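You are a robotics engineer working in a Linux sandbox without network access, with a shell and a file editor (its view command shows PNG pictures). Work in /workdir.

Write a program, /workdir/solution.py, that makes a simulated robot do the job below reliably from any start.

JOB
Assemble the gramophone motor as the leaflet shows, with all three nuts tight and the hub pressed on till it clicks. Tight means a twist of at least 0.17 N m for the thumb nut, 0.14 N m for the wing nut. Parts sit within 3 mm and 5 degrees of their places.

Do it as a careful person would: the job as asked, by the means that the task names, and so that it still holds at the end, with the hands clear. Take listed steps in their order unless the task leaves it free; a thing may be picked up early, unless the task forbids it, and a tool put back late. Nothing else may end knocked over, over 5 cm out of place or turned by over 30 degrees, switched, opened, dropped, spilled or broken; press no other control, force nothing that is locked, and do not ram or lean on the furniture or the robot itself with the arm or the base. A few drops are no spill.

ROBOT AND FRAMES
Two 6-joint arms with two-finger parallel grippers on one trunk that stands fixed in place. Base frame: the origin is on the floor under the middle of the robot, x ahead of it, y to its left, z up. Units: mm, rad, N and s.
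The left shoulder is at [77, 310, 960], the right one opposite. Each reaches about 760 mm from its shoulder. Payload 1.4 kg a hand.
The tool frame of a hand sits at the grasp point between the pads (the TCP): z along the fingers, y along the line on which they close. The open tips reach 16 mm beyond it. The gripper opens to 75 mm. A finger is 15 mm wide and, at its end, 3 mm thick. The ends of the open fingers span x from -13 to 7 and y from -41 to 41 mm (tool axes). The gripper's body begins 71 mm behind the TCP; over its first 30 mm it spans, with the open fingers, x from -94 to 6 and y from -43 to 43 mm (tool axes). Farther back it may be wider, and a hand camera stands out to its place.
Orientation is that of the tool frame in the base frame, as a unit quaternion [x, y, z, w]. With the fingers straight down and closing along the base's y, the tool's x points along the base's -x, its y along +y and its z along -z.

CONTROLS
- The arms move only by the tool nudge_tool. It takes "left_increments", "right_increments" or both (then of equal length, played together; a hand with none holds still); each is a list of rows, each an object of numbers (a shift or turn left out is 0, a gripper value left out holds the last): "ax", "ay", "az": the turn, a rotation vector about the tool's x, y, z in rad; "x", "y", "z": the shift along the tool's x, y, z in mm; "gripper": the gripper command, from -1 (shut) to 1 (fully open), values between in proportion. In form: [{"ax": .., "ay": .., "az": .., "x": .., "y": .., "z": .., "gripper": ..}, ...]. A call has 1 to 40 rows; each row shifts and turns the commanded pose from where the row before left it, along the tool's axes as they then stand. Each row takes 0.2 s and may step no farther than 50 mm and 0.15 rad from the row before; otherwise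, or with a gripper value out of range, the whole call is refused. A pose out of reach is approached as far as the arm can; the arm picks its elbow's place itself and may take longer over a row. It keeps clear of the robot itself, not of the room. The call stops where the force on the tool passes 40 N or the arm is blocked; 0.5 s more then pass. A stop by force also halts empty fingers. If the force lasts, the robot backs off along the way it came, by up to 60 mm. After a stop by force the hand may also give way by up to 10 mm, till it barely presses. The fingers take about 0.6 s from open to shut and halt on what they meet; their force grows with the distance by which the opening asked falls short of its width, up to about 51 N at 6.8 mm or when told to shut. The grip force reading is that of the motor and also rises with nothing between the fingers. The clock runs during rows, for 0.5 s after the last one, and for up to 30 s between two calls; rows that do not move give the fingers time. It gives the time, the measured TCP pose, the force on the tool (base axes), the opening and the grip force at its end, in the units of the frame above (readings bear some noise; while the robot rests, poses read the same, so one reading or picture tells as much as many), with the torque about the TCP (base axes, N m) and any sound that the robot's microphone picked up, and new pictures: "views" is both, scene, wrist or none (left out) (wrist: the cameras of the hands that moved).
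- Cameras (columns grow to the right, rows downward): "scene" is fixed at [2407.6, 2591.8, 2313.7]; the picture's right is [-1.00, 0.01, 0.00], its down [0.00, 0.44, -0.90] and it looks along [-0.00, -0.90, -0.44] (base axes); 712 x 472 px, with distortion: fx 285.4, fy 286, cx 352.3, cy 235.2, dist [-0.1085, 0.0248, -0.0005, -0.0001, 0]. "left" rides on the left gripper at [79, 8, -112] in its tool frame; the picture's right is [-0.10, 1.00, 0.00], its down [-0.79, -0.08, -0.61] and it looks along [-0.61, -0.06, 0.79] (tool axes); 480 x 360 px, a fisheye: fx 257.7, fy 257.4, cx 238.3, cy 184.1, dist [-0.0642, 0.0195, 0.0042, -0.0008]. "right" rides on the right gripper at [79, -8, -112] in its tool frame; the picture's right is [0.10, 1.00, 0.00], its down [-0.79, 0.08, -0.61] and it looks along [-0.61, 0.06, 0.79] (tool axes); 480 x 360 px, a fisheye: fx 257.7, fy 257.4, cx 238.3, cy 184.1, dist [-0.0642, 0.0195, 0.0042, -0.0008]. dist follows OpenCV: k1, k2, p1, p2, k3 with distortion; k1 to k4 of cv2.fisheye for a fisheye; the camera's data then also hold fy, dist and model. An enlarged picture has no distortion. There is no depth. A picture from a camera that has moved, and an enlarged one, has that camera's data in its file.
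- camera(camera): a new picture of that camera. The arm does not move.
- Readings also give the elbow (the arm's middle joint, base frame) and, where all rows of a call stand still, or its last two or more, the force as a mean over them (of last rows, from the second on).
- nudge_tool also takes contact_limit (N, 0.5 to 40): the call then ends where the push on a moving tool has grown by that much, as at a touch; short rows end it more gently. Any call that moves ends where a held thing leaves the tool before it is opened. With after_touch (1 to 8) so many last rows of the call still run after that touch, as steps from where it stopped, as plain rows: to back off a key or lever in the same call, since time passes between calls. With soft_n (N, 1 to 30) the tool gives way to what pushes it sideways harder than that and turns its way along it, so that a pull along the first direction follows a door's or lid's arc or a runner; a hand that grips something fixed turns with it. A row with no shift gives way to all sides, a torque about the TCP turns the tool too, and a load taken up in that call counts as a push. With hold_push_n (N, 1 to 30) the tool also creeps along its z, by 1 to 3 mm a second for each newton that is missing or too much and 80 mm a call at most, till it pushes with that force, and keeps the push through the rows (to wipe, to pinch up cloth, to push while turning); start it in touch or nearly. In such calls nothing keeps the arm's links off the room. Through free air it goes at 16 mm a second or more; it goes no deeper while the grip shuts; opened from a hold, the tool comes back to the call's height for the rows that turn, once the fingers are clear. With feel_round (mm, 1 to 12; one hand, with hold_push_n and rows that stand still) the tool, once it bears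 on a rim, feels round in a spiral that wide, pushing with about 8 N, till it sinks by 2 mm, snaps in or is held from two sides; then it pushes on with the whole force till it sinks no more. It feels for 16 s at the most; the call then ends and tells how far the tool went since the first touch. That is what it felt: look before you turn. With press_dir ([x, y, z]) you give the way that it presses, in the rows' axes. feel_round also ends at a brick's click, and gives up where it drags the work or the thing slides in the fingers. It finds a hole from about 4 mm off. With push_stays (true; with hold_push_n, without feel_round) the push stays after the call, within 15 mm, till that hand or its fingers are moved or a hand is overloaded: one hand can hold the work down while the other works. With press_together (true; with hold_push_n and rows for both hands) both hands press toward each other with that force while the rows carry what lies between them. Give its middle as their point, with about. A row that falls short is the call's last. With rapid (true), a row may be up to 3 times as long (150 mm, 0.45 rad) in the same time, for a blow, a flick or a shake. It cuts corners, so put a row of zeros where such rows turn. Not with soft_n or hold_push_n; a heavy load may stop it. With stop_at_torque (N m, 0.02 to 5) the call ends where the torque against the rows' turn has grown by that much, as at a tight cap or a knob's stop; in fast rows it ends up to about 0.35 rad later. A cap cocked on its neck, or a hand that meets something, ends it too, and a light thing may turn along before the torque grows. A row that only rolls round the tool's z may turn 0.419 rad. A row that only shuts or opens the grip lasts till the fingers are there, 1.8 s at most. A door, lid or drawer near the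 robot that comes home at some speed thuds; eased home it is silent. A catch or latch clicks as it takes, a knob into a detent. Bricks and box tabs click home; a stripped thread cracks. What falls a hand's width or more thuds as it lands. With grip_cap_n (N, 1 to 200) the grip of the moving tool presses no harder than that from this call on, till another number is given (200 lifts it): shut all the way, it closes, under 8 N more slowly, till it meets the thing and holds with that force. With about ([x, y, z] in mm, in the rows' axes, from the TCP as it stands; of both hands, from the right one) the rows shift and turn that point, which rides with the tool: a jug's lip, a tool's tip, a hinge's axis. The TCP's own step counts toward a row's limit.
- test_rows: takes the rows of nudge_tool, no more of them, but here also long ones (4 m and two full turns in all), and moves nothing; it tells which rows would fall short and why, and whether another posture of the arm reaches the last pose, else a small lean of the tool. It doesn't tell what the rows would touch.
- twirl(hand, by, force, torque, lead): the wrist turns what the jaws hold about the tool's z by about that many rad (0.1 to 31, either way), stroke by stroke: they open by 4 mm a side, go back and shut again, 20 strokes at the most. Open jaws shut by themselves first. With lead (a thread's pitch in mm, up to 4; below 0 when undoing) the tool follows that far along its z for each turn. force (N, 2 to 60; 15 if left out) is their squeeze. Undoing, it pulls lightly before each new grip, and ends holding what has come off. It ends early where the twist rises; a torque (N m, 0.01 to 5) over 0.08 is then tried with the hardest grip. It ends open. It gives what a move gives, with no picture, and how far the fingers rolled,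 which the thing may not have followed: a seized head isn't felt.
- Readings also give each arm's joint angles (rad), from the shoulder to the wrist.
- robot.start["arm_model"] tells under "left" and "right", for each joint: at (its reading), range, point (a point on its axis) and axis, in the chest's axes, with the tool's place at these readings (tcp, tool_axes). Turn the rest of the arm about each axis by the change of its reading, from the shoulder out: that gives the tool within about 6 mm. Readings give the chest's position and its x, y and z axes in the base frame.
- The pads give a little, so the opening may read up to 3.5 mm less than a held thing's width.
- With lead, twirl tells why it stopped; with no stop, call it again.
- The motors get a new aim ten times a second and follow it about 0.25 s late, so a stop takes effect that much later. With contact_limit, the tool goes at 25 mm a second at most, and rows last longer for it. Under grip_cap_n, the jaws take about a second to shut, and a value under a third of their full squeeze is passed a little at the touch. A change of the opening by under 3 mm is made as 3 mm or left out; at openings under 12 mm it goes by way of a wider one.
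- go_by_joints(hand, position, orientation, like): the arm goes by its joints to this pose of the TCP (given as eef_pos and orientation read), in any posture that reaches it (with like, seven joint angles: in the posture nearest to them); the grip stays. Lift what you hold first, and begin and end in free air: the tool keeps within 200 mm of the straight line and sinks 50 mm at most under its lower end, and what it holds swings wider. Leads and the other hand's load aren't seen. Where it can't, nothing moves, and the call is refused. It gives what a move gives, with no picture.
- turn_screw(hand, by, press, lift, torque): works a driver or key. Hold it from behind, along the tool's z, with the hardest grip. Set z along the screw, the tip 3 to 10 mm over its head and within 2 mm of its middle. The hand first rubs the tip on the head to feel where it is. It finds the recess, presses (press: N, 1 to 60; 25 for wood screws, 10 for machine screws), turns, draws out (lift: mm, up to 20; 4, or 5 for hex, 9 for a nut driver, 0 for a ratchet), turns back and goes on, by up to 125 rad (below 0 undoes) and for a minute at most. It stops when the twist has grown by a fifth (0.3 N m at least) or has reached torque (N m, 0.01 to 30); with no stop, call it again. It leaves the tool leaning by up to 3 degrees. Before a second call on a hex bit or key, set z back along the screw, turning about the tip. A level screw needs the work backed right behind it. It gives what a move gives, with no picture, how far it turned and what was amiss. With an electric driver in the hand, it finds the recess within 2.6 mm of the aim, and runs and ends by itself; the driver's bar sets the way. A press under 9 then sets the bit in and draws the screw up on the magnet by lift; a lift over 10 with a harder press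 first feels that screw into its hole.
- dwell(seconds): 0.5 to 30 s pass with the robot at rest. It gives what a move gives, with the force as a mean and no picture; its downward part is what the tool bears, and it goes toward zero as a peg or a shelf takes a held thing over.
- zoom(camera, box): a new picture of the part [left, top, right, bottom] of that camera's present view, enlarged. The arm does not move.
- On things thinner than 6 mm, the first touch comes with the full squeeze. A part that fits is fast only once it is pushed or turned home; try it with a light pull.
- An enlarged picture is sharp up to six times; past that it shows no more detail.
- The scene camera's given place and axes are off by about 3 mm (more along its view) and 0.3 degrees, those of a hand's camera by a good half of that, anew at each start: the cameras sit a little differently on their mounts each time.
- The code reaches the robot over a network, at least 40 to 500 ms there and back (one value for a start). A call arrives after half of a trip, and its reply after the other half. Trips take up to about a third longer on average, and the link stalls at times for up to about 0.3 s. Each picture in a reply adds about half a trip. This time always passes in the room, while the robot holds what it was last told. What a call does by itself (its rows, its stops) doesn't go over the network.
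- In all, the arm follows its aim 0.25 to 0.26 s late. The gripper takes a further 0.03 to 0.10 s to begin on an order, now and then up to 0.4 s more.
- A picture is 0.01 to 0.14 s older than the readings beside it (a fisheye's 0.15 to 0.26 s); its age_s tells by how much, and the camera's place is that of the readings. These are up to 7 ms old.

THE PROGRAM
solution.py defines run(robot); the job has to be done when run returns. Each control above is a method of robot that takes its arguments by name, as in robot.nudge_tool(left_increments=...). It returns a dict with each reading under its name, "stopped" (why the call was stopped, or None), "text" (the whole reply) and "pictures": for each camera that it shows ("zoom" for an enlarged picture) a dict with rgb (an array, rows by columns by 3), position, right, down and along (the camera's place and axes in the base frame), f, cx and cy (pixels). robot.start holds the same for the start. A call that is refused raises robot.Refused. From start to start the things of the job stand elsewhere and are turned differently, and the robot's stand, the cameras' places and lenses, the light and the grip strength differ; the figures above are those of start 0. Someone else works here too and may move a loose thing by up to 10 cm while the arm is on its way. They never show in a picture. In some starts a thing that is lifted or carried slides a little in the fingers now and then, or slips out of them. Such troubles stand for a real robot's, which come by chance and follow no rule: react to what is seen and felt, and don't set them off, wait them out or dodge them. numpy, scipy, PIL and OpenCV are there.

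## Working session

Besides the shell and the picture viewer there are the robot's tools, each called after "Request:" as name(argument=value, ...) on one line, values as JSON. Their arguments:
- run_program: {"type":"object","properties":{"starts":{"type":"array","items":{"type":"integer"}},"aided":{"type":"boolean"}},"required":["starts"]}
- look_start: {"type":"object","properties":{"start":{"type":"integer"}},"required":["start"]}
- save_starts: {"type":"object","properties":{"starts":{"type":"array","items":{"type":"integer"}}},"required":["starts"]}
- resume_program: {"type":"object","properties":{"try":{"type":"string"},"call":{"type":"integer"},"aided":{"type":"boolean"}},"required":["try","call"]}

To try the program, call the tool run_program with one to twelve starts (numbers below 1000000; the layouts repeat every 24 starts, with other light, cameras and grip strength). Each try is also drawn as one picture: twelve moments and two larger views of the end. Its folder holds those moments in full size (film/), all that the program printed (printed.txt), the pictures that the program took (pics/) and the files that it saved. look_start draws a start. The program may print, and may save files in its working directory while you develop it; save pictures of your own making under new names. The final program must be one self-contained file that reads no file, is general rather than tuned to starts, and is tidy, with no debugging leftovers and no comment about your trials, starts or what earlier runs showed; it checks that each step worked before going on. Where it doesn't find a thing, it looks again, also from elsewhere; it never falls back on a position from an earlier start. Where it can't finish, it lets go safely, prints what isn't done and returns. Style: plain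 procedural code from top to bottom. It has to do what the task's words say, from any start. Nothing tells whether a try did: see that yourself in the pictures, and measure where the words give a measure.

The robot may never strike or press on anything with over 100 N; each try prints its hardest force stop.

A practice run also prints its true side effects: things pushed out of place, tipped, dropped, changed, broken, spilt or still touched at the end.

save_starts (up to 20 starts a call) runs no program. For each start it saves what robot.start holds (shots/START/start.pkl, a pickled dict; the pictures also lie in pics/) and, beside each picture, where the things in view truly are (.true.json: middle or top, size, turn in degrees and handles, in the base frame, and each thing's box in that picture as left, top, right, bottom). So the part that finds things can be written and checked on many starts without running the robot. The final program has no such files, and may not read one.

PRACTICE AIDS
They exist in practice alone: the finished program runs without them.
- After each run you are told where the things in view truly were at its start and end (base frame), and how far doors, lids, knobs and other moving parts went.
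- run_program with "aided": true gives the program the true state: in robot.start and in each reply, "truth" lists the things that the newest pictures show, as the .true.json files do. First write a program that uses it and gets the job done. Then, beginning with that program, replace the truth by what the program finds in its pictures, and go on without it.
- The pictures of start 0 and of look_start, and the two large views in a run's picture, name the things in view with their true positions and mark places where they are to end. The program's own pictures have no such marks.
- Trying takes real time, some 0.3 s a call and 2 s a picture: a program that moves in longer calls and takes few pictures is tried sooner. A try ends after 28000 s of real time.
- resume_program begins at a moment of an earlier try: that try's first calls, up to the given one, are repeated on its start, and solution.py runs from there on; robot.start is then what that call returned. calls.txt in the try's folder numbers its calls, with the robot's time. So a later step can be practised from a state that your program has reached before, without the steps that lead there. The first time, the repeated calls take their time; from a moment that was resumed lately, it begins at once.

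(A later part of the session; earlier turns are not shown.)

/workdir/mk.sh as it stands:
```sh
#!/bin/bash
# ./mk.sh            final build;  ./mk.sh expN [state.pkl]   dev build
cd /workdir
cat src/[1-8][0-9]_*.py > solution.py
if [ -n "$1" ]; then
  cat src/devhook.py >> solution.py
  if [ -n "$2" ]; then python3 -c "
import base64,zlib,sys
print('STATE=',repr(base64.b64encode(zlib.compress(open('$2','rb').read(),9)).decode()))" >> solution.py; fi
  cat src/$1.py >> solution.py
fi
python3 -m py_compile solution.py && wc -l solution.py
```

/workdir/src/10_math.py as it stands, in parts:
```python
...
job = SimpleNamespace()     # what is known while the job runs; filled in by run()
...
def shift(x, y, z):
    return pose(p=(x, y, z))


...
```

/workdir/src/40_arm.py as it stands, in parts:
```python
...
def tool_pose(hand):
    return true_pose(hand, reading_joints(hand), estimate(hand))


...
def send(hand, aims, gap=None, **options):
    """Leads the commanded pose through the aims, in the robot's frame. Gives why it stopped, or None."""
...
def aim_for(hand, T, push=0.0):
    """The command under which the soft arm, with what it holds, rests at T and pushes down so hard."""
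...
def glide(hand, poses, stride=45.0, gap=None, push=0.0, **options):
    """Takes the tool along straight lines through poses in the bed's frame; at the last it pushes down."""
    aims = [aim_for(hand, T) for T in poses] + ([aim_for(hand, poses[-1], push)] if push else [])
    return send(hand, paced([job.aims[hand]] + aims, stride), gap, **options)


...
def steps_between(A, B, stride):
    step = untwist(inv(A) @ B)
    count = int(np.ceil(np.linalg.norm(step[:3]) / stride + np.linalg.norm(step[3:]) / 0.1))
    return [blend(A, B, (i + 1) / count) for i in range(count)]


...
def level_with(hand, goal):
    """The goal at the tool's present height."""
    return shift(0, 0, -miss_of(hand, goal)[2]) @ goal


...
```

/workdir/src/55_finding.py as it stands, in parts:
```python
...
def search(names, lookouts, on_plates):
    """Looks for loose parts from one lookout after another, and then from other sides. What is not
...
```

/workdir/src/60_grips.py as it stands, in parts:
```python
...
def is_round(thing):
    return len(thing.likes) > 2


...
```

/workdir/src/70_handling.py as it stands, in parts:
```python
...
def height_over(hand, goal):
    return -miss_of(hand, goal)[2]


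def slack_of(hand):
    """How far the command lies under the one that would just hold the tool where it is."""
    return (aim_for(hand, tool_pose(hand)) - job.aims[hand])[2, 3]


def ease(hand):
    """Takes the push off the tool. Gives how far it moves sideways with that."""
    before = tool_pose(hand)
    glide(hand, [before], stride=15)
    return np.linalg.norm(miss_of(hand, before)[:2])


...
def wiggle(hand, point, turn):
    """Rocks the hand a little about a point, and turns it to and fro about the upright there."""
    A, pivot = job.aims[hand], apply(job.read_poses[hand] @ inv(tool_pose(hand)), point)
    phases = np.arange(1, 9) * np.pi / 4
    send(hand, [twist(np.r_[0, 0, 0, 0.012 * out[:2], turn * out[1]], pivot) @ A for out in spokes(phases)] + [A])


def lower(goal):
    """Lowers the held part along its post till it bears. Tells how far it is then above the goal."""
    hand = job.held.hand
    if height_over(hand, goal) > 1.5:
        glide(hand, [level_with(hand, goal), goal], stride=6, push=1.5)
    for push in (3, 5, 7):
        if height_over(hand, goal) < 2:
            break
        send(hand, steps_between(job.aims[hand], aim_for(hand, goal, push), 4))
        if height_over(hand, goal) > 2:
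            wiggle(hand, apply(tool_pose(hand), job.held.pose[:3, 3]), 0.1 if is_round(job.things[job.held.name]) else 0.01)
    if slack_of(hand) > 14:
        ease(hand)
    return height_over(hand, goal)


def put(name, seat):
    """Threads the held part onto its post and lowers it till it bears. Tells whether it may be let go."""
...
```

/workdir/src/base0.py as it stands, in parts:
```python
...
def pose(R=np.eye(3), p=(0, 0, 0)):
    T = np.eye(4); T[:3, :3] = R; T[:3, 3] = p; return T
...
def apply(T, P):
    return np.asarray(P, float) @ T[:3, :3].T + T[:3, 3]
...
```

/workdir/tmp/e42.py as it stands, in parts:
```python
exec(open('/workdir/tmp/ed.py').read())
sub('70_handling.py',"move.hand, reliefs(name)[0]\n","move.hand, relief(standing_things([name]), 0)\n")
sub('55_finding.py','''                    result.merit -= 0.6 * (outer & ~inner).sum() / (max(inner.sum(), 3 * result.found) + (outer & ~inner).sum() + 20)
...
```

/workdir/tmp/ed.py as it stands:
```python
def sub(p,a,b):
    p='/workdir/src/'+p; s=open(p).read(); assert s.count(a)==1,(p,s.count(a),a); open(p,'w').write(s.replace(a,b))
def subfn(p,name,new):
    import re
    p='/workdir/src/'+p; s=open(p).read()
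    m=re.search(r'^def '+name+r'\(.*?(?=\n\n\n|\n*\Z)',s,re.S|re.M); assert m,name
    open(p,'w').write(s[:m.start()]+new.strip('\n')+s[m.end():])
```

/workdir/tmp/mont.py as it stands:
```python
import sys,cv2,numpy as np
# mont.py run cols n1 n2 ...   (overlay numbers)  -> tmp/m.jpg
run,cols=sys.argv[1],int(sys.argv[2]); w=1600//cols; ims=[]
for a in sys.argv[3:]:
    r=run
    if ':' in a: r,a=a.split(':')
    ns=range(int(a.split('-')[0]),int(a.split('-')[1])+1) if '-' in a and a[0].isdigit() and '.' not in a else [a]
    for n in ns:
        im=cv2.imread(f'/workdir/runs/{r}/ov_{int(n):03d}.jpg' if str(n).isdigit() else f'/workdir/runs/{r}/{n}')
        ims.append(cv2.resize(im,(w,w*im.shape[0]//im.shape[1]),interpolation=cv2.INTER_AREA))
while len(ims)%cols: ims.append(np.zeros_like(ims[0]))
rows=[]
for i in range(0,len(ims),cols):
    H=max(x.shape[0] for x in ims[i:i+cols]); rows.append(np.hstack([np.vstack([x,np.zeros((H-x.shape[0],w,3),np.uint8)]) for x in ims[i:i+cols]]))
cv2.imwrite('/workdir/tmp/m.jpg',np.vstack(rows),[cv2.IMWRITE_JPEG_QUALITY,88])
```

```bash
cd /workdir && sed -n 262,409p src/40_arm.py
```

```text
def blend(A, B, share):
    turn = rotvec(A[:3, :3].T @ B[:3, :3])
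    return pose(A[:3, :3] @ rot(share * turn), A[:3, 3] + share * (B[:3, 3] - A[:3, 3]))


def paced(poses, stride):
    """Poses along a path, at most stride mm and a row's turn apart, closer at both ends."""
    steps = np.array([untwist(inv(A) @ B) for A, B in zip(poses, poses[1:])])
    lengths = np.maximum(np.linalg.norm(steps[:, :3], axis=1) / stride, np.linalg.norm(steps[:, 3:], axis=1) / 0.145)
    marks = np.r_[0, np.cumsum(lengths + 1e-9)]
    count = int(np.ceil(marks[-1] + 1))
    paces = np.ones(count)
    paces[[0, -1]] = 0.5
    places = np.interp(np.cumsum(paces) / paces.sum() * marks[-1], marks, np.arange(len(marks)))
    starts = np.minimum(places.astype(int), len(poses) - 2)
    return [blend(poses[i], poses[i + 1], place - i) for i, place in zip(starts, places)]


def send(hand, aims, gap=None, **options):
    """Leads the commanded pose through the aims, in the robot's frame. Gives why it stopped, or None."""
    aims = [within_limits(hand, A) for A in aims]
    for first in range(0, len(aims), 40):
        batch = [job.aims[hand]] + aims[first:first + 40]
        rows = [row_between(A, B) for A, B in zip(batch, batch[1:])]
        if gap is not None:
            rows[0]['gripper'] = float(np.clip(2 * gap / FULL_GAP - 1, -1, 1))
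        note_reading(job.robot.nudge_tool(**{hand + '_increments': rows}, **options))
        job.aims[hand] = batch[-1]
        if job.reading['stopped']:
            job.aims[hand] = job.read_poses[hand]
        if job.held is not None and (gap_of(job.held.hand) < job.held.gap - 3 or 'left the tool' in str(job.reading['stopped'])):
            raise Slipped(f'the {job.held.name} slipped out')
        if job.reading['stopped']:
            return job.reading['stopped']
    return None


def aim_for(hand, T, push=0.0):
    """The command under which the soft arm, with what it holds, rests at T and pushes down so hard."""
    q, point = joints_for(hand, T), np.array([0, 0, TIP])
    if job.held is not None and job.held.hand == hand:
        thing = job.things[job.held.name]
        point, push = middle_of(thing.solid, job.held.pose), push - thing.weight
    heights = np.array([apply(forward(hand, q + dq), point)[2] for dq in np.vstack([np.zeros(6), 1e-5 * np.eye(6)])])
    return forward(hand, q - push * (heights[1:] - heights[0]) / 1e-5 / STIFFNESS)


def glide(hand, poses, stride=45.0, gap=None, push=0.0, **options):
    """Takes the tool along straight lines through poses in the bed's frame; at the last it pushes down."""
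    aims = [aim_for(hand, T) for T in poses] + ([aim_for(hand, poses[-1], push)] if push else [])
    return send(hand, paced([job.aims[hand]] + aims, stride), gap, **options)


def miss_of(hand, goal):
    """The shift and the turn that would take the tool to the goal."""
    T = tool_pose(hand)
    return untwist(goal @ inv(T), T[:3, 3])


def steps_between(A, B, stride):
    step = untwist(inv(A) @ B)
    count = int(np.ceil(np.linalg.norm(step[:3]) / stride + np.linalg.norm(step[3:]) / 0.1))
    return [blend(A, B, (i + 1) / count) for i in range(count)]


def steer(hand, goal, drop=0.0, push=0.0, stride=4.0, gain=0.65, **options):
    """Makes up for most of the way that the tool lies off the goal, and lowers it by drop on top.
    Then it pushes down harder than before by push."""
    R, A = job.bases[hand][:3, :3].T, job.aims[hand]
    step = gain * miss_of(hand, goal) - np.r_[drop * UP, 0, 0, 0]
    B = twist(np.r_[R @ step[:3], R @ step[3:]], A[:3, 3]) @ A
    C = aim_for(hand, goal, push) @ inv(aim_for(hand, goal)) @ B
    return send(hand, steps_between(A, B, stride) + (steps_between(B, C, stride) if push else []), **options)


def level_with(hand, goal):
    """The goal at the tool's present height."""
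    return shift(0, 0, -miss_of(hand, goal)[2]) @ goal


def set_gap(hand, gap, **options):
    send(hand, [job.aims[hand]], gap, **options)


def drawn_in(hand, T):
    """The pose, moved toward the shoulder till the arm reaches it, and turned as the wrist allows."""
    inward = unit((apply(job.bases[hand], shoulder(hand)) - T[:3, 3]) * [1, 1, 0])
    for _ in range(50):
        q = joints_for(hand, T)
        if room_in_joints(q) > 0.01:
            break
        if q[2] < ELBOW_BEND + 0.25:
            T = pose(p=5 * inward) @ T
        else:
            T = pose(true_pose(hand, np.clip(q, JOINT_LOW + 0.04, JOINT_HIGH - 0.04), estimate(hand))[:3, :3], T[:3, 3])
    return T


def route(hand, start, goal, points, heights, headroom=18.0):
    """Poses from start to goal: even in the joints, and arched over whatever stands between."""
    q0, q1 = joints_for(hand, start), joints_for(hand, drawn_in(hand, goal))
    count = int(max(np.linalg.norm(goal[:3, 3] - start[:3, 3]) / 15, abs(q1 - q0).max() / 0.1)) + 2
    poses = [true_pose(hand, q, estimate(hand)) for q in np.linspace(q0, q1, count)]
    for _ in range(3):
        levels = np.array([T[2, 3] + max(0, headroom - clearance(heights, apply(T, points))) for T in poses])
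        arch = np.minimum(np.maximum.accumulate(levels), np.maximum.accumulate(levels[::-1])[::-1])
        arch = np.max([level - 12 * abs(np.arange(count) - i) for i, level in enumerate(arch)], axis=0)
        poses = [drawn_in(hand, shift(0, 0, level - T[2, 3]) @ T) for T, level in zip(poses, arch)]
    return poses + [drawn_in(hand, goal)]


def carried_points(hand):
    points = hand_points(gap_of(hand))
    if job.held is not None and job.held.hand == hand:
        skin = job.things[job.held.name].solid.edges[::6, POINT]
        points = np.vstack([points, apply(job.held.pose, skin), apply(job.held.pose, corners_of(job.things[job.held.name].solid))])
    return points


def go(hand, goal, gap=None):
    """Takes the hand over all things to a pose. Where it meets something, it goes on higher up.
    The reckoned command drifts over many rows, so it is drawn toward where the hand comes to rest."""
    points = np.vstack([carried_points(hand), hand_points(gap_of(hand) if gap is None else gap)])
    heights = np.maximum(relief(standing_things(), 15), BOARD_TOP + 15)
    for extra in (0, 40, 80):
        poses = route(hand, tool_pose(hand), goal, points, heights + extra)
        stopped = glide(hand, poses, 45.0 if job.held is None and not extra else 30.0, gap)
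        if not stopped and np.linalg.norm(miss_of(hand, poses[-1])[:3]) < 25:
            job.aims[hand] = blend(job.aims[hand], aim_for(hand, tool_pose(hand)), 0.25)
            return
        job.aims[hand] = aim_for(hand, tool_pose(hand))
    raise Stuck(f'the {hand} arm is held up on its way')


def travel(hand, goal, gap=None):
    """Takes the hand to a pose, after getting the other hand out of the way."""
    for other in HANDS:
        if other != hand:
            park(other)
    job.parked[hand] = False
    go(hand, goal, gap)


def park(hand):
    if not job.parked[hand]:
        go(hand, job.bases[hand] @ pose(downward(0, 0), (260, 420 * HANDS[hand], 990)))
        job.parked[hand] = True
```

```bash
cd /workdir && python3 - <<'E'
import glob,re,collections
S=collections.defaultdict(list); N=collections.Counter()
for f in sorted(glob.glob('runs/03[7-9]*/printed.txt')+glob.glob('runs/040*/printed.txt')):
    name=None; w=[]
    for l in open(f):
        m=re.search(r'PLAN (.*?) (left|right) cost',l)
        if m: name=m[1]
        m=re.search(r'wiggled z ([\d.]+) slack ([-\d.]+)',l)
        if m: w.append(f'{float(m[1]):.0f}/{float(m[2]):.0f}')
        m=re.search(r'lowered, height ([-\d.]+)',l)
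        if m:
            N[name]+=1
            if w: S[name].append(f[5:8]+'_'+f.split('start')[1].split('/')[0]+':'+','.join(w)+'>'+m[1])
            w=[]
for n in N: print(n,N[n],len(S[n]),' '.join(S[n][-7:]))
E
```

```text
barrel 48 2 039_118:50/12>-0.1 040_127:120/84>-0.4
spindle 48 0 
second wheel 48 0 
governor 48 0 
brake 47 0 
left pillar 48 3 038_77:63/10>-2.6 038_79:65/15>-1.1 040_97:89/41,88/52,88/63>23.2
right pillar 47 15 038_81:62/7>-2.8 038_83:62/8>-1.7 038_93:62/6>-2.7 039_103:129/72,62/11>-3.8 039_119:63/6>-2.8 040_121:130/74,62/12>-3.3 040_128:129/74,129/79,126/82>69.2
bridge 47 10 038_72:94/14>0.2 038_77:92/20,91/29>1.5 038_79:91/13>0.3 038_83:90/11>-0.3 038_86:97/18,97/24,96/31>5.6 039_103:91/13>-0.5 040_107:95/15,90/18>0.4
left thumb nut 47 0 
right thumb nut 47 0 
pawl 47 3 038_84:114/17,114/23,113/29>4.2 039_107:112/15,112/22,111/29>3.8 039_107:112/15,112/22,111/28>3.3
ratchet 53 17 039_107:109/16,108/22,107/27>3.8 039_107:112/17,109/22,108/27>3.3 039_107:106/14,104/19,103/25>1.6 039_115:103/10>-1.1 039_118:101/22>1.7 039_98:105/14>0.1 040_97:104/10>-0.6
wing nut 37 0 
hub 44 0 
```

```bash
cd /workdir && cat > /tmp/e.py <<'E'
exec(open('/workdir/tmp/ed.py').read())
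subfn('70_handling.py','lower','''def lower(goal):
    """Lowers the held part along its post till it bears; where it sticks, it is pushed and rocked. The stages
    are short, so that it cannot shoot down when it comes free. Tells how far it is then above the goal."""
    held, hand, pushes = job.held, job.held.hand, [3, 5, 7]
    for level in np.arange(0, height_over(hand, goal) - 1.5, 28)[::-1]:
        stage, lag = shift(0, 0, level) @ goal, 10 if level else 2
        glide(hand, [level_with(hand, goal), stage], stride=6, push=1.5)
        while pushes and height_over(hand, stage) > lag:
            send(hand, steps_between(job.aims[hand], aim_for(hand, stage, pushes.pop(0)), 4))
            if height_over(hand, stage) > lag:
                wiggle(hand, apply(tool_pose(hand), held.pose[:3, 3]), 0.1 if is_round(job.things[held.name]) else 0.01)
        if height_over(hand, stage) > lag:
            break
    if slack_of(hand) > 14:
        ease(hand)
    return height_over(hand, goal)
''')
E
python3 /tmp/e.py; python3 tmp/wn.py 040 | cut -c1-200 | tail -16; tmp/g 039_start113 440 467 "steer|STOP|took|refit" 150; tmp/g 038_start93 500 509 "." 150
```

```text
040 10 [l60] err[-1.,,0.6,-0.4] x10.9/15 (4,2,12t2) x10.8/11 (-4,2,12t2) x9.9/14 (-1,2,12t2) x10.0/13 (-1,1,12t2) x10.4/14 (-4,3,12t3) x10.2/12 (-1,2,12t2) x10.1/14 (-1,2,12t3) x10.1/14 (-4,1,12t2) x1
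040 12 [l-55] err[-1.2,-1.1,1.2] x8.6/19 (-2,2,12t0) ON7.3/17 (0,0,8t0) H7.8=(0,0,8t0)
040 12 [l-45] err[0.4,-1.,,2.3] x8.3/15 (-3,2,12t1) x10.2/11 (0,-2,12t1) ON7.9/8 (0,0,8t0) H7.2=(0,0,8t0)
040 12 [l50] [r-40] err[0.8,0.1,1.6] x9.0/16 (-3,0,12t1) ON8.0/18 (0,0,8t0) H3.3=(0,0,8t0)
040 12 [l-45] err[0.7,-0.8,0.7] x9.2/14 (-2,0,12t3) ON7.2/17 (0,-1,10t3) H7.5=(0,0,8t0)
040 12 [l65] err[-0.4,0.2,-0.6] x10.6/18 (2,0,12t4) x10.1/9 (-6,3,12t2) x9.9/15 (-1,2,12t2) ON7.2/14 (0,0,8t0) H9.7=(0,0,8t0)
040 12 [r-40] [r60] err[-2.6,-1.9,-0.4] x10.7/15 (-4,2,12t1) x10.6/13 (2,3,12t2) x10.7/15 (2,0,12t2) ON7.1/12 (0,0,8t0) H8.7=(0,0,8t0)
040 12 [l-45] err[0.6,-1.4,2.3] x8.1/15 (-3,1,12t1) x10.4/13 (0,-2,12t1) ON7.8/10 (0,0,8t0) H7.6=(0,0,8t0)
040 12 [r-45] err[-0.3,0.3,2.3] x8.1/17 (-2,-2,12t1) x10.8/14 (-2,2,12t1) ON7.6/10 (0,0,8t0) H8.3=(0,0,8t0)
040 12 [l-45] [l-45] err[-0.4,1.4,0.3] x10.4/8 (-4,3,12t1) x10.4/10 (0,-2,12t1) x10.1/8 (-1,-1,10t1) x10.2/10 (1,1,12t1) x8.2/17 (0,1,10t4) ON7.6/6 (0,0,8t0) H8.1=(0,0,8t0)
040 96 [l-55] err[-0.3,-1.7,2.9] ON7.6/20 (-3,1,12t0) x10.3/15 (-1,-3,12t1) ON7.6/21 (0,0,8t0) H7.9=(0,0,8t0)
040 97 [l-45] [l-45] err[0.8,-0.7,2.2] x8.2/13 (-2,3,12t1) ON7.9/12 (0,0,8t0) H6.8=(0,0,8t0)
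[441] ov142 refit right pawl score 0.57/228 moved [0. 0.9 -0.5 0.6 -0.4 -0.2] [-155.9 -154.3 -8.1] head 48 tilt 1 d [2. -2. 1.] yaw 150.0 tilt 0
[442] steer drop 0.0 miss [-0.2 1.8 -8.1 1. -0. 0.1] z 15.2 slack 11.9 Fz 13.4
[443] steer drop 0.0 miss [-0.3 2. -7.8 0.9 0. 0.5] z 14.8 slack 18.0 Fz 21.9
[444] steer drop 0.0 miss [-0.6 1.8 -7.4 0.9 -0.3 0.3] z 14.5 slack 23.9 Fz 29.0
[445] steer drop 0.0 miss [1.2 2.7 -4.9 1. -0.5 0.4] z 12.0 slack 27.3 Fz 33.4
[446] STOPPED stopped in row 4 (right hand): the force on the tool passed its limit at 44 N (the readings are from after the stop)
[446] steer drop 2.5 miss [2.6 6.9 -9.6 2. -0.6 0.8] z 16.6 slack -0.0 Fz 2.7
[450] took pawl False gap 24.9 grip force 0.1
[454] ov144 refit right pawl score 0.60/227 moved [-0.1 0. -0.4 0.8 0.1 0.2] [-153.8 -157.8 -7.2] head 49 tilt 2 d [2. -0. 0.] yaw 153.0 tilt 0
[455] steer drop 0.0 miss [-1.7 -1.5 -5.8 0.2 0.2 0.2] z 16.2 slack 7.6 Fz 15.1
[456] steer drop 0.0 miss [-2. -0.9 -5.8 0. 0.3 0.2] z 16.2 slack 12.2 Fz 17.8
[457] steer drop 0.0 miss [-1.9 -0.9 -5.6 -0.1 0.6 0.1] z 16.0 slack 16.6 Fz 23.2
[458] steer drop 0.0 miss [-2. -0.7 -5.4 -0. 0.1 0.3] z 15.9 slack 20.9 Fz 25.8
[459] steer drop 2.5 miss [-0.4 -0.1 -2.5 0.2 -0.3 0.1] z 12.9 slack 25.6 Fz 32.7
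[463] took pawl False gap 24.9 grip force 0.0
[466] STOPPED stopped in row 5 (right hand): the force on the tool passed its limit at 40 N (the readings are from after the stop)
[467] ov146 refit right pawl score 0.58/228 moved [-0.1 1.7 0.3 -0.1 -0.1 0.1] [-152.7 -157.7 -6. ] head 54 tilt 0 d [2. -1. -1.] yaw 158.0 tilt 0
[500] steer drop 5.4 miss [-0.9 0.9 1. 0. 0.3 0.1] z 129.1 slack -4.3 Fz -0.6
[501] steer drop 4.4 miss [0.2 -0.5 7.1 -0.1 -0. -0. ] z 122.0 slack -6.9 Fz 0.4
[502] steer drop 6.2 miss [0.6 -0.1 9.5 -0.3 -0.2 0.2] z 112.5 slack -4.6 Fz -2.8
[502] touch_down True goal [-1.77 52.25 103.14]
[505] wiggled z 110.2 slack 18.3
[507] STOPPED stopped in row 3 (left hand): the force on the tool passed its limit at 40 N (the readings are from after the stop)
[507] wiggled z 103.8 slack 1.5
[507] lowered, height 0.7
```

```bash
cd /workdir && cat tmp/wn.py; python3 tmp/wn.py 040 | head -1 | cut -c1-1200; grep -n "wing nut" runs/040_start107/printed.txt | head -3 | cut -c1-80; grep -n "PLAN wing nut" runs/040_start107/printed.txt | cut -c1-150
```

```text
import re,glob,sys,numpy as np
for f in sorted(sum([glob.glob(f'runs/{r}_start*/printed.txt') for r in sys.argv[1:]],[])):
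    on=False; out=[]; z=None
    for l in open(f):
        if 'PLAN' in l:
            on='wing nut' in l and 'SEAT' in l
            if on: lean=re.search(r'(left|right) cost \S+ leans (\S+) (\S+)',l); out.append(f'[{lean[1][0]}{lean[3]}]')
        if not on: continue
        m=re.search(r'steer .* z (\S+) slack (\S+)',l)
        if m: z=float(m[1]); sl=float(m[2])
        m=re.search(r'touch_down (\w+) goal \[(.*)\]',l)
        if m: out.append(f"{'ON' if m[1]=='True' else 'x'}{z-float(m[2].split()[2]):.1f}/{sl:.0f}")
        m=re.search(r'held wing nut .* tilt (\d+) TRUE \[(.*?)\] d \[(.*?)\].*tilt (\d+)',l)
        if m: t=np.array(m[2].split(),float)-[0,50,104.5]; d=np.array(m[3].split(),float); out.append(('' if t[2]>20 else f"({t[0]:.0f},{t[1]:.0f},{t[2]:.0f}t{m[4]})")); last=d; pend=True
        m=re.search(r'bed_offset .* moved \[(.*?)\]',l)
        if m and out and len(out)>=2 and out[-1]=='' : b=np.array(m[1].split(),float)[:3]; out[-1]='err'+str((last+b).round(1)).replace('  ',' ').replace('[ ','[').replace(' ',',')
        m=re.search(r'HEIGHT wing nut (\S+) .*TRUE \[(.*?)\].*tilt (\d+)',l)
        if m: t=np.array(m[2].split(),float)-[0,50,104.5]; out.append(f"H{m[1]}=({t[0]:.0f},{t[1]:.0f},{t[2]:.0f}t{m[3]})"); on=False
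    print(f[5:16].replace('_start',' '),' '.join(out))
040 10 [l60] err[-1.,,0.6,-0.4] x10.9/15 (4,2,12t2) x10.8/11 (-4,2,12t2) x9.9/14 (-1,2,12t2) x10.0/13 (-1,1,12t2) x10.4/14 (-4,3,12t3) x10.2/12 (-1,2,12t2) x10.1/14 (-1,2,12t3) x10.1/14 (-4,1,12t2) x10.0/12 (-1,-1,12t2) x9.9/13 (-4,3,12t2) err[-0.3,0.5,-0.1] x11.0/15 (3,1,12t2) x10.8/14 (-1,3,12t2) x10.5/15 (-2,3,12t2) x9.8/13 (0,0,10t2) x10.3/13 (-4,2,12t2) x10.7/13 (-1,1,12t2) x10.2/14 (-1,1,12t2) x10.0/13 (-3,2,12t2) ON7.6/9 (0,0,8t0) H8.5=(0,0,8t0)
70:[77 t=216 r=639/192]   ov42 identify left ['pawl', 'wing nut'] [ 44. 394.   0
71:[78 t=216 r=647/195]   ov43 identify left ['pawl', 'wing nut'] [204. 220.   0
72:[79 t=216 r=656/199]   ov44 identify left ['pawl', 'wing nut'] [180. 250.   0
494:[529 t=1002 r=2561/2030] PLAN wing nut left cost 5.3 leans -29 60 from [-105.41  264.4     8.17] to SEAT
```

```bash
cd /workdir && tmp/g 040_start107 538 572 "held|bed_offset|touch_down" 175
```

```text
[542] ov169 held wing nut True score 0.57 moved [0.1 -0.1 1.6 -0.1 -1.1 0.2] gap 40.7 [2.1 51.1 132.5] head 135 tilt 1 d [1. 1. -1.] yaw 48.0 tilt 2
[543] ov170 bed_offset left score 0.52/1349 moved [-2. -0.4 0.6 -0.2 0.1 -0.6] 
[546] ov171 bed_offset left score 0.52/1386 moved [0.7 0.8 0.2 -0. -0. 0.1] 
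[552] touch_down False goal [-10.43 62.26 113.92]
[553] ov172 held wing nut True score 0.56 moved [0. -0. 0. -0.4 0. -0.3] gap 40.7 [2.9 52. 116.2] head 135 tilt 1 d [1. -0. -0.] yaw 46.0 tilt 2
[554] ov173 bed_offset left score 0.53/1433 moved [-0.6 0.6 -0.6 0.1 -0.1 0.1] 
[559] touch_down False goal [-16.11 62.24 114.33]
[560] ov174 held wing nut True score 0.58 moved [0. 0. -0. 0. -0. -0.1] gap 40.7 [-4.8 52.7 116.7] head 134 tilt 1 d [1. -1. -1.] yaw 45.0 tilt 2
[561] ov175 bed_offset left score 0.54/1460 moved [-0.8 0.4 -0.2 0. -0.1 0. ] 
[565] touch_down False goal [-15.36 61.61 114.7 ]
[566] ov176 held wing nut True score 0.57 moved [-0. -0. -0. -0. -0. -0.1] gap 40.7 [-2.7 51.7 116.2] head 134 tilt 1 d [2. 0. -0.] yaw 46.0 tilt 2
[567] ov177 bed_offset left score 0.52/1451 moved [-0.9 0.2 -0.7 0. -0.1 0. ] 
[571] touch_down False goal [-14.86 60.72 114.68]
[572] ov178 held wing nut True score 0.57 moved [0. 0. -0. 0.1 0. 0. ] gap 40.7 [-2.1 49.8 116.2] head 134 tilt 1 d [1. 1. -0.] yaw 46.0 tilt 2
```

```bash
cd /workdir && python3 tmp/mont.py 040_start107 4 176 177 178 179
```

```text
(no output)
```

View /workdir/tmp/m.jpg

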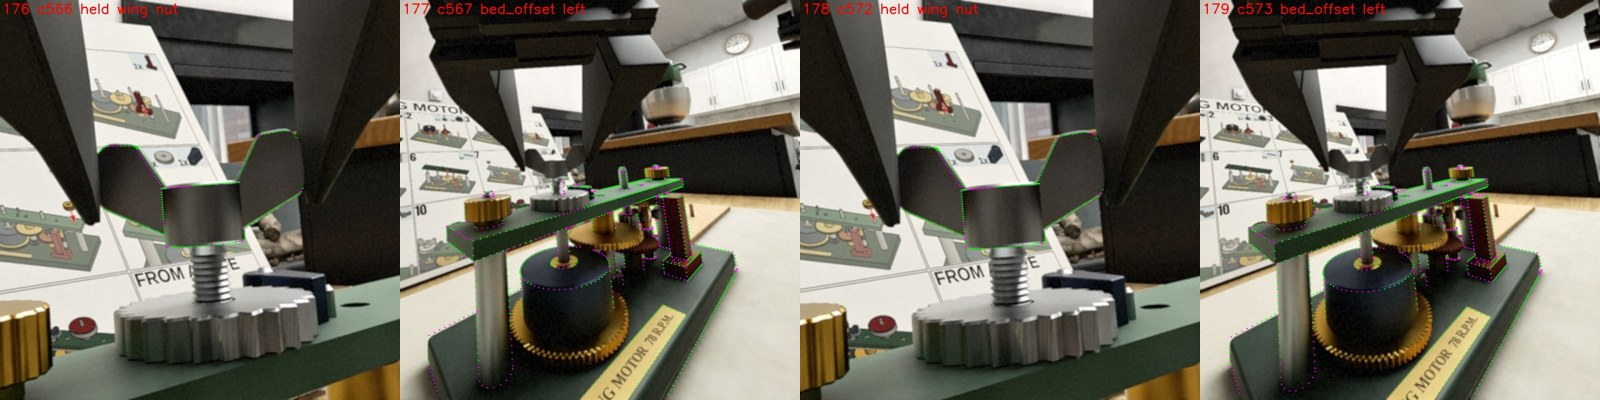

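```bash
cd /workdir && cat > src/exp23.py <<'E'
LAST='pawl'
_b2=begin
def begin(robot):
    _b2(robot); job.things['pawl'].failures += [np.eye(4)]*4
E
./mk.sh exp23 runs/040_start127/state_0417_right_thumb_nut.pkl
```

```text
2607 solution.py
```

Request:
resume_program(try="040_start127", call=417, aided=true)

```text
start 127: the program ran to its end; ended at 1598 s after 225 calls; force stops 1, the hardest at 40 N; side effects: none; picture: runs/042_start127/film.png
truly, at the start (base frame, mm): spring barrel middle [599.0, 173.0, 768.0], turned 8.0 degrees; second wheel middle [570.0, -220.0, 788.0], turned -90.0 degrees; turntable spindle middle [570.0, -370.0, 805.0], turned -90.0 degrees; governor middle [570.0, -300.0, 789.0], turned -90.0 degrees; speed brake middle [497.0, -360.0, 790.0], turned -90.0 degrees; pillar middle [490.0, -235.0, 791.0], turned -90.0 degrees; pillar middle [490.0, -295.0, 791.0], turned -90.0 degrees; motor bridge middle [475.0, 233.0, 771.0], turned -90.0 degrees; pawl middle [316.0, 19.0, 745.0], turned 81.0 degrees; ratchet wheel middle [699.0, 238.0, 744.0], turned 111.0 degrees; thumb nut middle [364.0, 135.0, 759.0], turned -159.0 degrees; thumb nut middle [409.0, -283.0, 759.0], turned -120.0 degrees; wing nut middle [406.0, 175.0, 760.0], turned -2.0 degrees; turntable hub middle [590.0, 2.0, 768.0], turned 57.0 degrees; bridge rest middle [475.0, 233.0, 757.0], turned -90.0 degrees; motor bed middle [465.0, -35.0, 804.0], turned -90.0 degrees
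truly, at the end (base frame, mm): spring barrel middle [465.0, 15.0, 786.0], turned -30.0 degrees; second wheel middle [465.0, -30.0, 798.0], turned -31.0 degrees; turntable spindle middle [465.0, -66.0, 813.0], turned -46.0 degrees; governor middle [464.0, -94.0, 799.0], turned -15.0 degrees; speed brake middle [437.0, -94.0, 798.0], turned -90.0 degrees; pillar middle [464.0, 65.0, 799.0], turned -39.0 degrees; pillar middle [465.0, -136.0, 799.0], turned -131.0 degrees; motor bridge middle [465.0, -34.0, 839.0], turned -90.0 degrees; pawl middle [394.0, -139.0, 757.0], turned 159.0 degrees; ratchet wheel middle [699.0, 238.0, 744.0], turned 111.0 degrees; thumb nut middle [465.0, 65.0, 845.0], turned -164.0 degrees; thumb nut middle [465.0, -135.0, 845.0], turned -122.0 degrees; wing nut middle [408.0, 175.0, 760.0], turned -2.0 degrees; turntable hub middle [590.0, 2.0, 768.0], turned 57.0 degrees; bridge rest middle [475.0, 233.0, 757.0], turned -90.0 degrees; peg board middle [529.0, -295.0, 767.0], turned -90.0 degrees
.0 tilt 90)
[620 t=1531 r=889/575]   ov45 refit right pawl score 0.40/282 moved [-0.2 -0.4 -0.8  0.1  0.4 -1.6] [ -79.7 -143.7    4.1] head 35 tilt 90 TRUE [ -77. -144.    5.] d [ 3. -0.  1.] yaw -144.0 tilt 90
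[621 t=1533 r=890/576]     steer drop 0.0 miss [-0.   0.3  0.1  0.2 -0.2 -0.3] z 21.8 slack 1.0 Fz 0.2
[622 t=1535 r=893/579]     steer drop 2.5 miss [-0.5  0.2  2.4  0.1  0.1 -0.2] z 19.5 slack 4.6 Fz 2.5
[626 t=1542 r=900/586]   took pawl False gap 40.0 grip force 0.1
[626 t=1542 r=910/586] PLAN pawl right cost 13.2 leans 25 -35 from [ -79.74 -143.69    4.09] to [ -87.  -229.5    5. ] head 180 tilt 0 
[627 t=1557 r=919/595]   travel right miss [ 0.3  2.   2.1  0.3 -0.2  0.3] gap 46.0 
[628 t=1557 r=920/595]   ov46 identify right ['pawl'] [ -79.74 -143.69    4.09] -> True (pawl merit 0.66 score 0.69 [ -82.7 -120.4    4. ] head -3 tilt 91 TRUE [ -78. -122.    5.] d [ 5. -2.  1.] yaw 178.0 tilt 90)
[628 t=1557 r=920/595]   took pawl False gap 46.0 grip force 0.1
[628 t=1557 r=930/595] PLAN pawl right cost 12.3 leans -31 40 from [ -82.68 -120.43    4.03] to [-99.   31.5   5. ] head 120 tilt 0 
[629 t=1575 r=941/606]   travel right miss [ 1.1 -1.2  0.7  0.  -0.2 -0.1] gap 46.0 
[630 t=1575 r=943/607]   ov47 identify right ['pawl'] [ -82.68 -120.43    4.03] -> True (pawl merit 0.62 score 0.64 [ -79.5 -122.1    5.4] head -2 tilt 92 TRUE [ -78. -122.    5.] d [ 1.  0. -0.] yaw 178.0 tilt 90)
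[632 t=1579 r=946/610]   ov48 refit right pawl score 0.59/192 moved [-1.8  1.4 -2.2 -0.4  1.   0. ] [ -81.3 -120.7    3.1] head -2 tilt 92 TRUE [ -78. -122.    5.] d [ 3. -1.  2.] yaw 178.0 tilt 90
[633 t=1581 r=949/613]     steer drop 0.0 miss [-1.4  3.5 -1.5  0.3  0.4  0.6] z 21.7 slack 2.7 Fz 2.3
[634 t=1582 r=954/618]     steer drop 0.0 miss [-3.9  3.4 -1.6  0.2  0.8  0.4] z 21.8 slack 4.0 Fz 2.8
[635 t=1584 r=959/623]     steer drop 0.0 miss [-5.2  3.  -1.2  0.2  0.8  0.4] z 21.4 slack 4.9 Fz 3.5
[636 t=1585 r=965/629]     steer drop 0.0 miss [-2.6  2.8 -1.6  0.2  0.2  0.3] z 21.8 slack 6.2 Fz 5.6
[637 t=1587 r=973/637]     steer drop 2.5 miss [-5.2  2.5 -0.7  0.2  1.1  0.6] z 20.9 slack 13.6 Fz 8.6
[638 t=1587 r=977/641] STOPPED stopped in row 1 (right hand): the force on the tool passed its limit at 40 N (the readings are from after the stop); the commanded pose is now the measured one
[641 t=1594 r=987/651]   took pawl False gap 40.0 grip force 0.0
SKIPPED pawl the pawl could not be brought to its place
Stopped: dev stop
Not done: pawl, ratchet, wing nut, hub
```

```bash
cd /workdir && tmp/g 042_start127 417 620 "PLAN|took|drag|SLIP|refit|drop [1-9]" 150 | sed -E 's/grip force.*//; s/score [0-9.\/]+ moved \[[^]]*\]//; s/ to \[[^]]*\]//' | cut -c1-125
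```

```text
[417] PLAN pawl right cost 13.9 leans -14 45 from [-152.19 55.7 -7.91] head 120 tilt 0 
[417] drag plan ('left', array([-15., 0., 0.]), np.float64(0.20673087561905665), array([0., 0., -1.]), array([-0.66, 0.75, 0.
[424] steer drop 6.5 miss [0.1 0.2 7.8 0.2 0.2 -0.1] z 13.5 slack 5.2 Fz 2.7
[426] dragged [-165.9 56.1 -9.5] head -99 tilt 89 d [16. -2. 2.] yaw 82.0 tilt 90
[426] PLAN pawl right cost 13.5 leans -9 50 from [-165.91 56.15 -7.97] head 120 tilt 0 
[431] ov3 refit right pawl  [-150.3 49.6 -9.2] head -98 tilt 91 d [0. 4. 2.] yaw 82.0 tilt 90
[433] steer drop 2.5 miss [-0.3 -0.4 2.1 0.1 0.1 -0.1] z 5.8 slack 6.6 Fz 3.8
[437] took pawl False gap 40.0 
[437] PLAN pawl NONE [-150.3 49.6 -9.2] head -98 tilt 91 d [4. 6. 2.] yaw 86.0 tilt 90
[440] PLAN pawl NONE [-148.8 58.2 -9.1] head -94 tilt 89 d [3. -2. 2.] yaw 86.0 tilt 90
[440] drag plan ('left', array([-15., 0., 0.]), np.float64(0.2069866508295679), array([0., 0., -1.]), array([-0.67, 0.74, 0. 
[446] steer drop 5.9 miss [0.2 -1.6 7.1 -0.6 0.2 0.2] z 13.5 slack 6.2 Fz 2.8
[451] dragged [-163.9 55.2 -9.4] head -94 tilt 89 d [10. 1. 2.] yaw 173.0 tilt 180
[451] PLAN pawl right cost 14.5 leans -9 50 from [-163.91 55.18 -7.88] head 120 tilt 0 
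[454] took pawl False gap 46.0 
[454] PLAN pawl right cost 24.1 leans 15 15 from [-152.87 53.08 -6.83] head -74 tilt 180 
[458] ov8 refit right pawl  [-152.3 53.3 -6.4] head -83 tilt 180 d [-2. 3. -1.] yaw 173.0 tilt 180
[460] steer drop 2.5 miss [1.9 0.7 2.7 0.3 -0.3 -0.1] z 5.9 slack 4.6 Fz 3.5
[462] took pawl True gap 24.7 
[466] steer drop 12.1 miss [-1.9 -0.4 7.9 0. 0.4 0.2] z 18.0 slack 6.4 Fz 6.3
[469] PLAN pawl right cost 17.8 leans 40 -30 from [-87. -229.5 5. ] head 10 tilt 90 
[473] ov11 refit right pawl  [-87.1 -230.8 7.1] head -73 tilt 179 d [3. 1. -2.] yaw -177.0 tilt 180
[478] took pawl False gap 40.0 
[478] PLAN pawl right cost 18.7 leans 39 -30 from [-87.06 -230.77 5.15] head 10 tilt 90 
[480] took pawl False gap 46.0 
[480] PLAN pawl right cost 18.0 leans 39 -30 from [-66.58 -231.33 4.94] head 10 tilt 90 
[484] ov14 refit right pawl  [-69.1 -231.1 6.7] head -25 tilt 179 d [2. -1. -2.] yaw -128.0 tilt 180
[489] took pawl False gap 40.0 
[489] PLAN pawl right cost 18.8 leans -34 40 from [-69.09 -231.08 5.19] head 10 tilt 90 
[491] took pawl False gap 46.0 
[491] PLAN pawl right cost 19.4 leans -20 40 from [-56.4 -215.62 5.09] head 10 tilt 90 
[491] drag plan ('right', array([-10.61, 10.61, 0. ]), np.float64(0.19159358566979684), array([0., 0., -1.]), array([-0.99, -
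[497] steer drop 5.4 miss [1.1 1. 4.7 0.2 -0.6 0. ] z 26.8 slack 6.3 Fz 3.3
[500] dragged [-67. -203.9 5.5] head 57 tilt 180 d [7. -4. -1.] yaw -47.0 tilt 180
[500] PLAN pawl right cost 19.4 leans -20 40 from [-66.97 -203.87 5.02] head 10 tilt 90 
[504] ov18 refit right pawl  [-63.8 -205.8 7. ] head 56 tilt 180 d [4. -2. -2.] yaw -47.0 tilt 180
[508] took pawl True gap 24.5 
[512] steer drop 11.7 miss [-1.5 -1. 7.7 0.2 0.4 -0.1] z 19.7 slack 4.9 Fz 4.6
[515] PLAN pawl right cost 8.9 leans -35 55 from [-87. -229.5 4.03] to SEAT
[519] ov21 refit right pawl  [-85.5 -222.1 6.7] head 9 tilt 91 d [3. -2. -2.] yaw -171.0 tilt 90
[525] took pawl False gap 40.0 
[525] PLAN pawl right cost 12.0 leans -31 40 from [-85.51 -222.12 4.2 ] head 120 tilt 0 
[529] ov23 refit right pawl  [-87.3 -217.4 6.4] head 5 tilt 91 d [3. -2. -1.] yaw -175.0 tilt 90
[534] took pawl False gap 40.0 
[534] PLAN pawl right cost 11.9 leans 41 -30 from [-87.26 -217.43 4.37] head -150 tilt 0 
[541] took pawl False gap 75.0 
[541] PLAN pawl right cost 12.1 leans -15 45 from [-72.08 -160.81 4.08] head 120 tilt 0 
[545] ov29 refit right pawl  [-72.4 -160.9 5.1] head 52 tilt 89 d [3. -1. -0.] yaw -128.0 tilt 90
[547] steer drop 2.5 miss [0.3 0.3 1.1 0.3 -0.3 -0. ] z 21.5 slack 6.2 Fz 1.6
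[551] took pawl False gap 40.0 
[551] PLAN pawl right cost 13.3 leans -14 45 from [-72.39 -160.87 5.14] head 120 tilt 0 
[551] drag plan ('right', array([-10.61, -10.61, 0. ]), np.float64(0.22049969341461045), array([0., 0., -1.]), array([-0.96, 
[557] steer drop 5.4 miss [1.5 -0.4 7. 0.4 -0.6 -0.1] z 27.0 slack 4.9 Fz 1.9
[560] dragged [-83.4 -171.6 4.3] head 43 tilt 90 d [9. 9. 1.] yaw -137.0 tilt 90
[560] PLAN pawl right cost 10.8 leans -30 40 from [-83.41 -171.57 4.31] head 120 tilt 0 
[562] took pawl False gap 46.3 
[562] PLAN pawl right cost 13.5 leans -18 45 from [-76.23 -162.89 4.87] head 120 tilt 0 
[566] ov33 refit right pawl  [-76.4 -162.2 4.8] head 42 tilt 88 d [2. -1. 0.] yaw -137.0 tilt 90
[572] took pawl False gap 40.0 
[572] PLAN pawl right cost 13.6 leans -18 40 from [-76.42 -162.25 4.27] head 120 tilt 0 
[574] took pawl False gap 46.0 
[574] PLAN pawl right cost 13.6 leans -16 40 from [-74.94 -153.96 4.99] head 120 tilt 0 
[576] took pawl False gap 46.0 
[576] PLAN pawl left cost 10.7 leans 40 -35 from [-75.31 -152.78 4.83] head 180 tilt 0 
[576] drag plan ('right', array([-10.61, 10.61, 0. ]), np.float64(0.28390275720306524), array([0., 0., -1.]), array([-0.81, 0
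[582] steer drop 5.1 miss [1.5 0.5 6.2 0.3 -0.2 -0.2] z 26.1 slack 4.7 Fz 3.7
[585] dragged [-85.3 -141.1 4.5] head 52 tilt 89 d [12. -12. 0.] yaw -128.0 tilt 90
[585] PLAN pawl right cost 12.2 leans -24 40 from [-85.33 -141.08 4.55] head 120 tilt 0 
[587] took pawl False gap 45.7 
[587] PLAN pawl left cost 11.1 leans 43 -35 from [-75.75 -153.57 4.81] head 180 tilt 0 
[590] took pawl False gap 46.7 
[590] PLAN pawl right cost 13.3 leans -16 45 from [-73.59 -150.94 4.06] head 120 tilt 0 
[595] ov40 refit right pawl  [-76.5 -151.7 5.2] head 51 tilt 89 d [4. -1. -0.] yaw -128.0 tilt 90
[598] steer drop 2.5 miss [-0.4 0.1 1.8 0. 0.2 0.4] z 21.3 slack 3.9 Fz 2.3
[602] took pawl False gap 40.0 
[602] PLAN pawl right cost 14.8 leans -19 40 from [-76.54 -151.68 5.2 ] head 120 tilt 0 
[604] took pawl False gap 46.0 
[604] PLAN pawl right cost 11.5 leans -32 40 from [-78.34 -144.16 5.08] head -120 tilt 0 
[604] drag plan ('right', array([-10.61, -10.61, 0. ]), np.float64(0.279845962097433), array([0., 0., -1.]), array([-0.82, 0.
[610] steer drop 4.9 miss [1.2 0. 5.9 0.3 0.1 -0.1] z 26.7 slack 5.4 Fz 2.3
[614] dragged [-86.3 -153. 4.2] head 36 tilt 90 d [9. 9. 1.] yaw -144.0 tilt 90
[614] PLAN pawl right cost 10.9 leans -30 40 from [-86.33 -152.99 4.17] head 120 tilt 0 
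[616] took pawl False gap 45.7 
[616] PLAN pawl right cost 13.4 leans -17 45 from [-79.49 -144.02 4.98] head 120 tilt 0 
[620] ov45 refit right pawl  [-79.7 -143.7 4.1] head 35 tilt 90 d [3. -0. 1.] yaw -144.0 tilt 90
```

```bash
cd /workdir && sed -n 1,45p src/devhook.py | cut -c1-260; tmp/g 042_start127 473 490 "steer" 150; tmp/g 042_start127 519 551 "steer" 150
```

```text
# ======== DEV HOOK ========
import pickle, time, os, sys, traceback
np.set_printoptions(precision=2, suppress=True, linewidth=200)
DEV = SimpleNamespace(calls=0, moves=[], n=0, t0=time.time(), last=None, pics=[], truth={}, origin=None, view=None, sim=0.0, result=None)
def note_truth(rep):
    tr = rep.get('truth')
    if not tr: return
    tr = tr['things'] if isinstance(tr, dict) else tr
    for t in tr:
        if t['name'] == 'motor bed': DEV.origin = np.array([t['centre'][0], t['centre'][1], 752.0])
    DEV.truth_now = tr
TRUE_NAMES = {'barrel': 'spring barrel', 'spindle': 'turntable spindle', 'brake': 'speed brake', 'left pillar': 'pillar', 'right pillar': 'pillar', 'bridge': 'motor bridge',
              'left thumb nut': 'thumb nut', 'right thumb nut': 'thumb nut', 'ratchet': 'ratchet wheel', 'hub': 'turntable hub'}
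def true_text(name, T):
    if DEV.origin is None or T is None: return ''
    c = middle_of(job.things[name].solid, T)
    ts = [t for t in DEV.truth_now if t['name'] == TRUE_NAMES.get(name, name)]
    if not ts: return 'TRUE unseen'
    t = min(ts, key=lambda t: np.linalg.norm(t['centre'] - DEV.origin - c))
    return f"TRUE {t['centre'] - DEV.origin} d {(t['centre'] - DEV.origin - c).round(0)} yaw {t['yaw']} tilt {t['tilt']}"
def pose_text(name, T=None):
    T = job.things[name].pose if T is None else T
    if T is None: return 'None'
    return f"{middle_of(job.things[name].solid, T).round(1)} head {heading(T)/DEG:.0f} tilt {angle_between(T[:3,2],UP)/DEG:.0f} " + true_text(name, T)
class Spy:
    def __init__(s, r): s.r = r; s.start = r.start; s.Refused = r.Refused; DEV.truth_now = []; note_truth(r.start)
    def __getattr__(s, name):
        def f(**k):
            DEV.calls += 1; t = time.time(); rep = getattr(s.r, name)(**k); DEV.last = rep; DEV.sim += time.time() - t; note_truth(rep)
            if name not in ('zoom', 'camera', 'test_rows'):
                DEV.moves.append(dict(call=DEV.calls, name=name, args=k, rep={a: b for a, b in rep.items() if a not in ('pictures', 'truth')}))
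                if rep.get('stopped'): say('STOPPED', rep['stopped'])
                if rep.get('heard'): say('HEARD', rep['heard'])
            return rep
        return f
def say(*a):
    print(f"[{DEV.calls} t={job.reading['clock']:.0f} r={time.time()-DEV.t0:.0f}/{DEV.sim:.0f}]", *a, flush=True)
def overlay(view, items, text='', k=2, blockers=(), marks=()):
    k = 1 if view.rgb.shape[1] > 1000 else k
    im = cv2.resize((255 * (view.rgb[:, :, ::-1] / 255.) ** 0.75).astype(np.uint8), None, fx=k, fy=k, interpolation=cv2.INTER_CUBIC)
    for i, (m, T) in enumerate(items):
        e = outline(view, m, T, [o for j, o in enumerate(items) if j != i] + list(blockers), spacing=4)
        if not len(e): continue
        for p, w in zip(in_picture(view, e, T)[0], matches(view, e, T, 1.3)[2]):
            cv2.circle(im, tuple(np.round(((p + 0.5) * k - 0.5) * 8).astype(int)), 9, (0, 255, 0) if w > 0.3 else (255, 0, 255), -1, cv2.LINE_AA, 3)
[474] steer drop 0.0 miss [-0.5 -0.4 -0.8 0. 0.5 0.5] z 20.7 slack 0.4 Fz 0.7
[485] steer drop 0.0 miss [0.4 1.3 0. -0. 0.4 0.2] z 19.5 slack 0.0 Fz 0.0
[520] steer drop 0.0 miss [-0.2 0.7 -1. -0.2 -0.2 0.2] z 21.7 slack 1.6 Fz -1.1
[521] steer drop 0.0 miss [-0.7 -0. -0. -0.1 0.2 0. ] z 20.7 slack 1.5 Fz 0.1
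[530] steer drop 0.0 miss [-1.4 0.7 -0.9 0.1 0. -0.1] z 22.1 slack 0.6 Fz -2.2
[546] steer drop 0.0 miss [0.8 1.3 0.6 0.3 -0.4 0. ] z 22.0 slack 0.9 Fz -0.1
[547] steer drop 2.5 miss [0.3 0.3 1.1 0.3 -0.3 -0. ] z 21.5 slack 6.2 Fz 1.6
```

```bash
cd /workdir && python3 tmp/mont.py 042_start127 4 11 14 18 21 23 29 33 40
```

```text
(no output)
```

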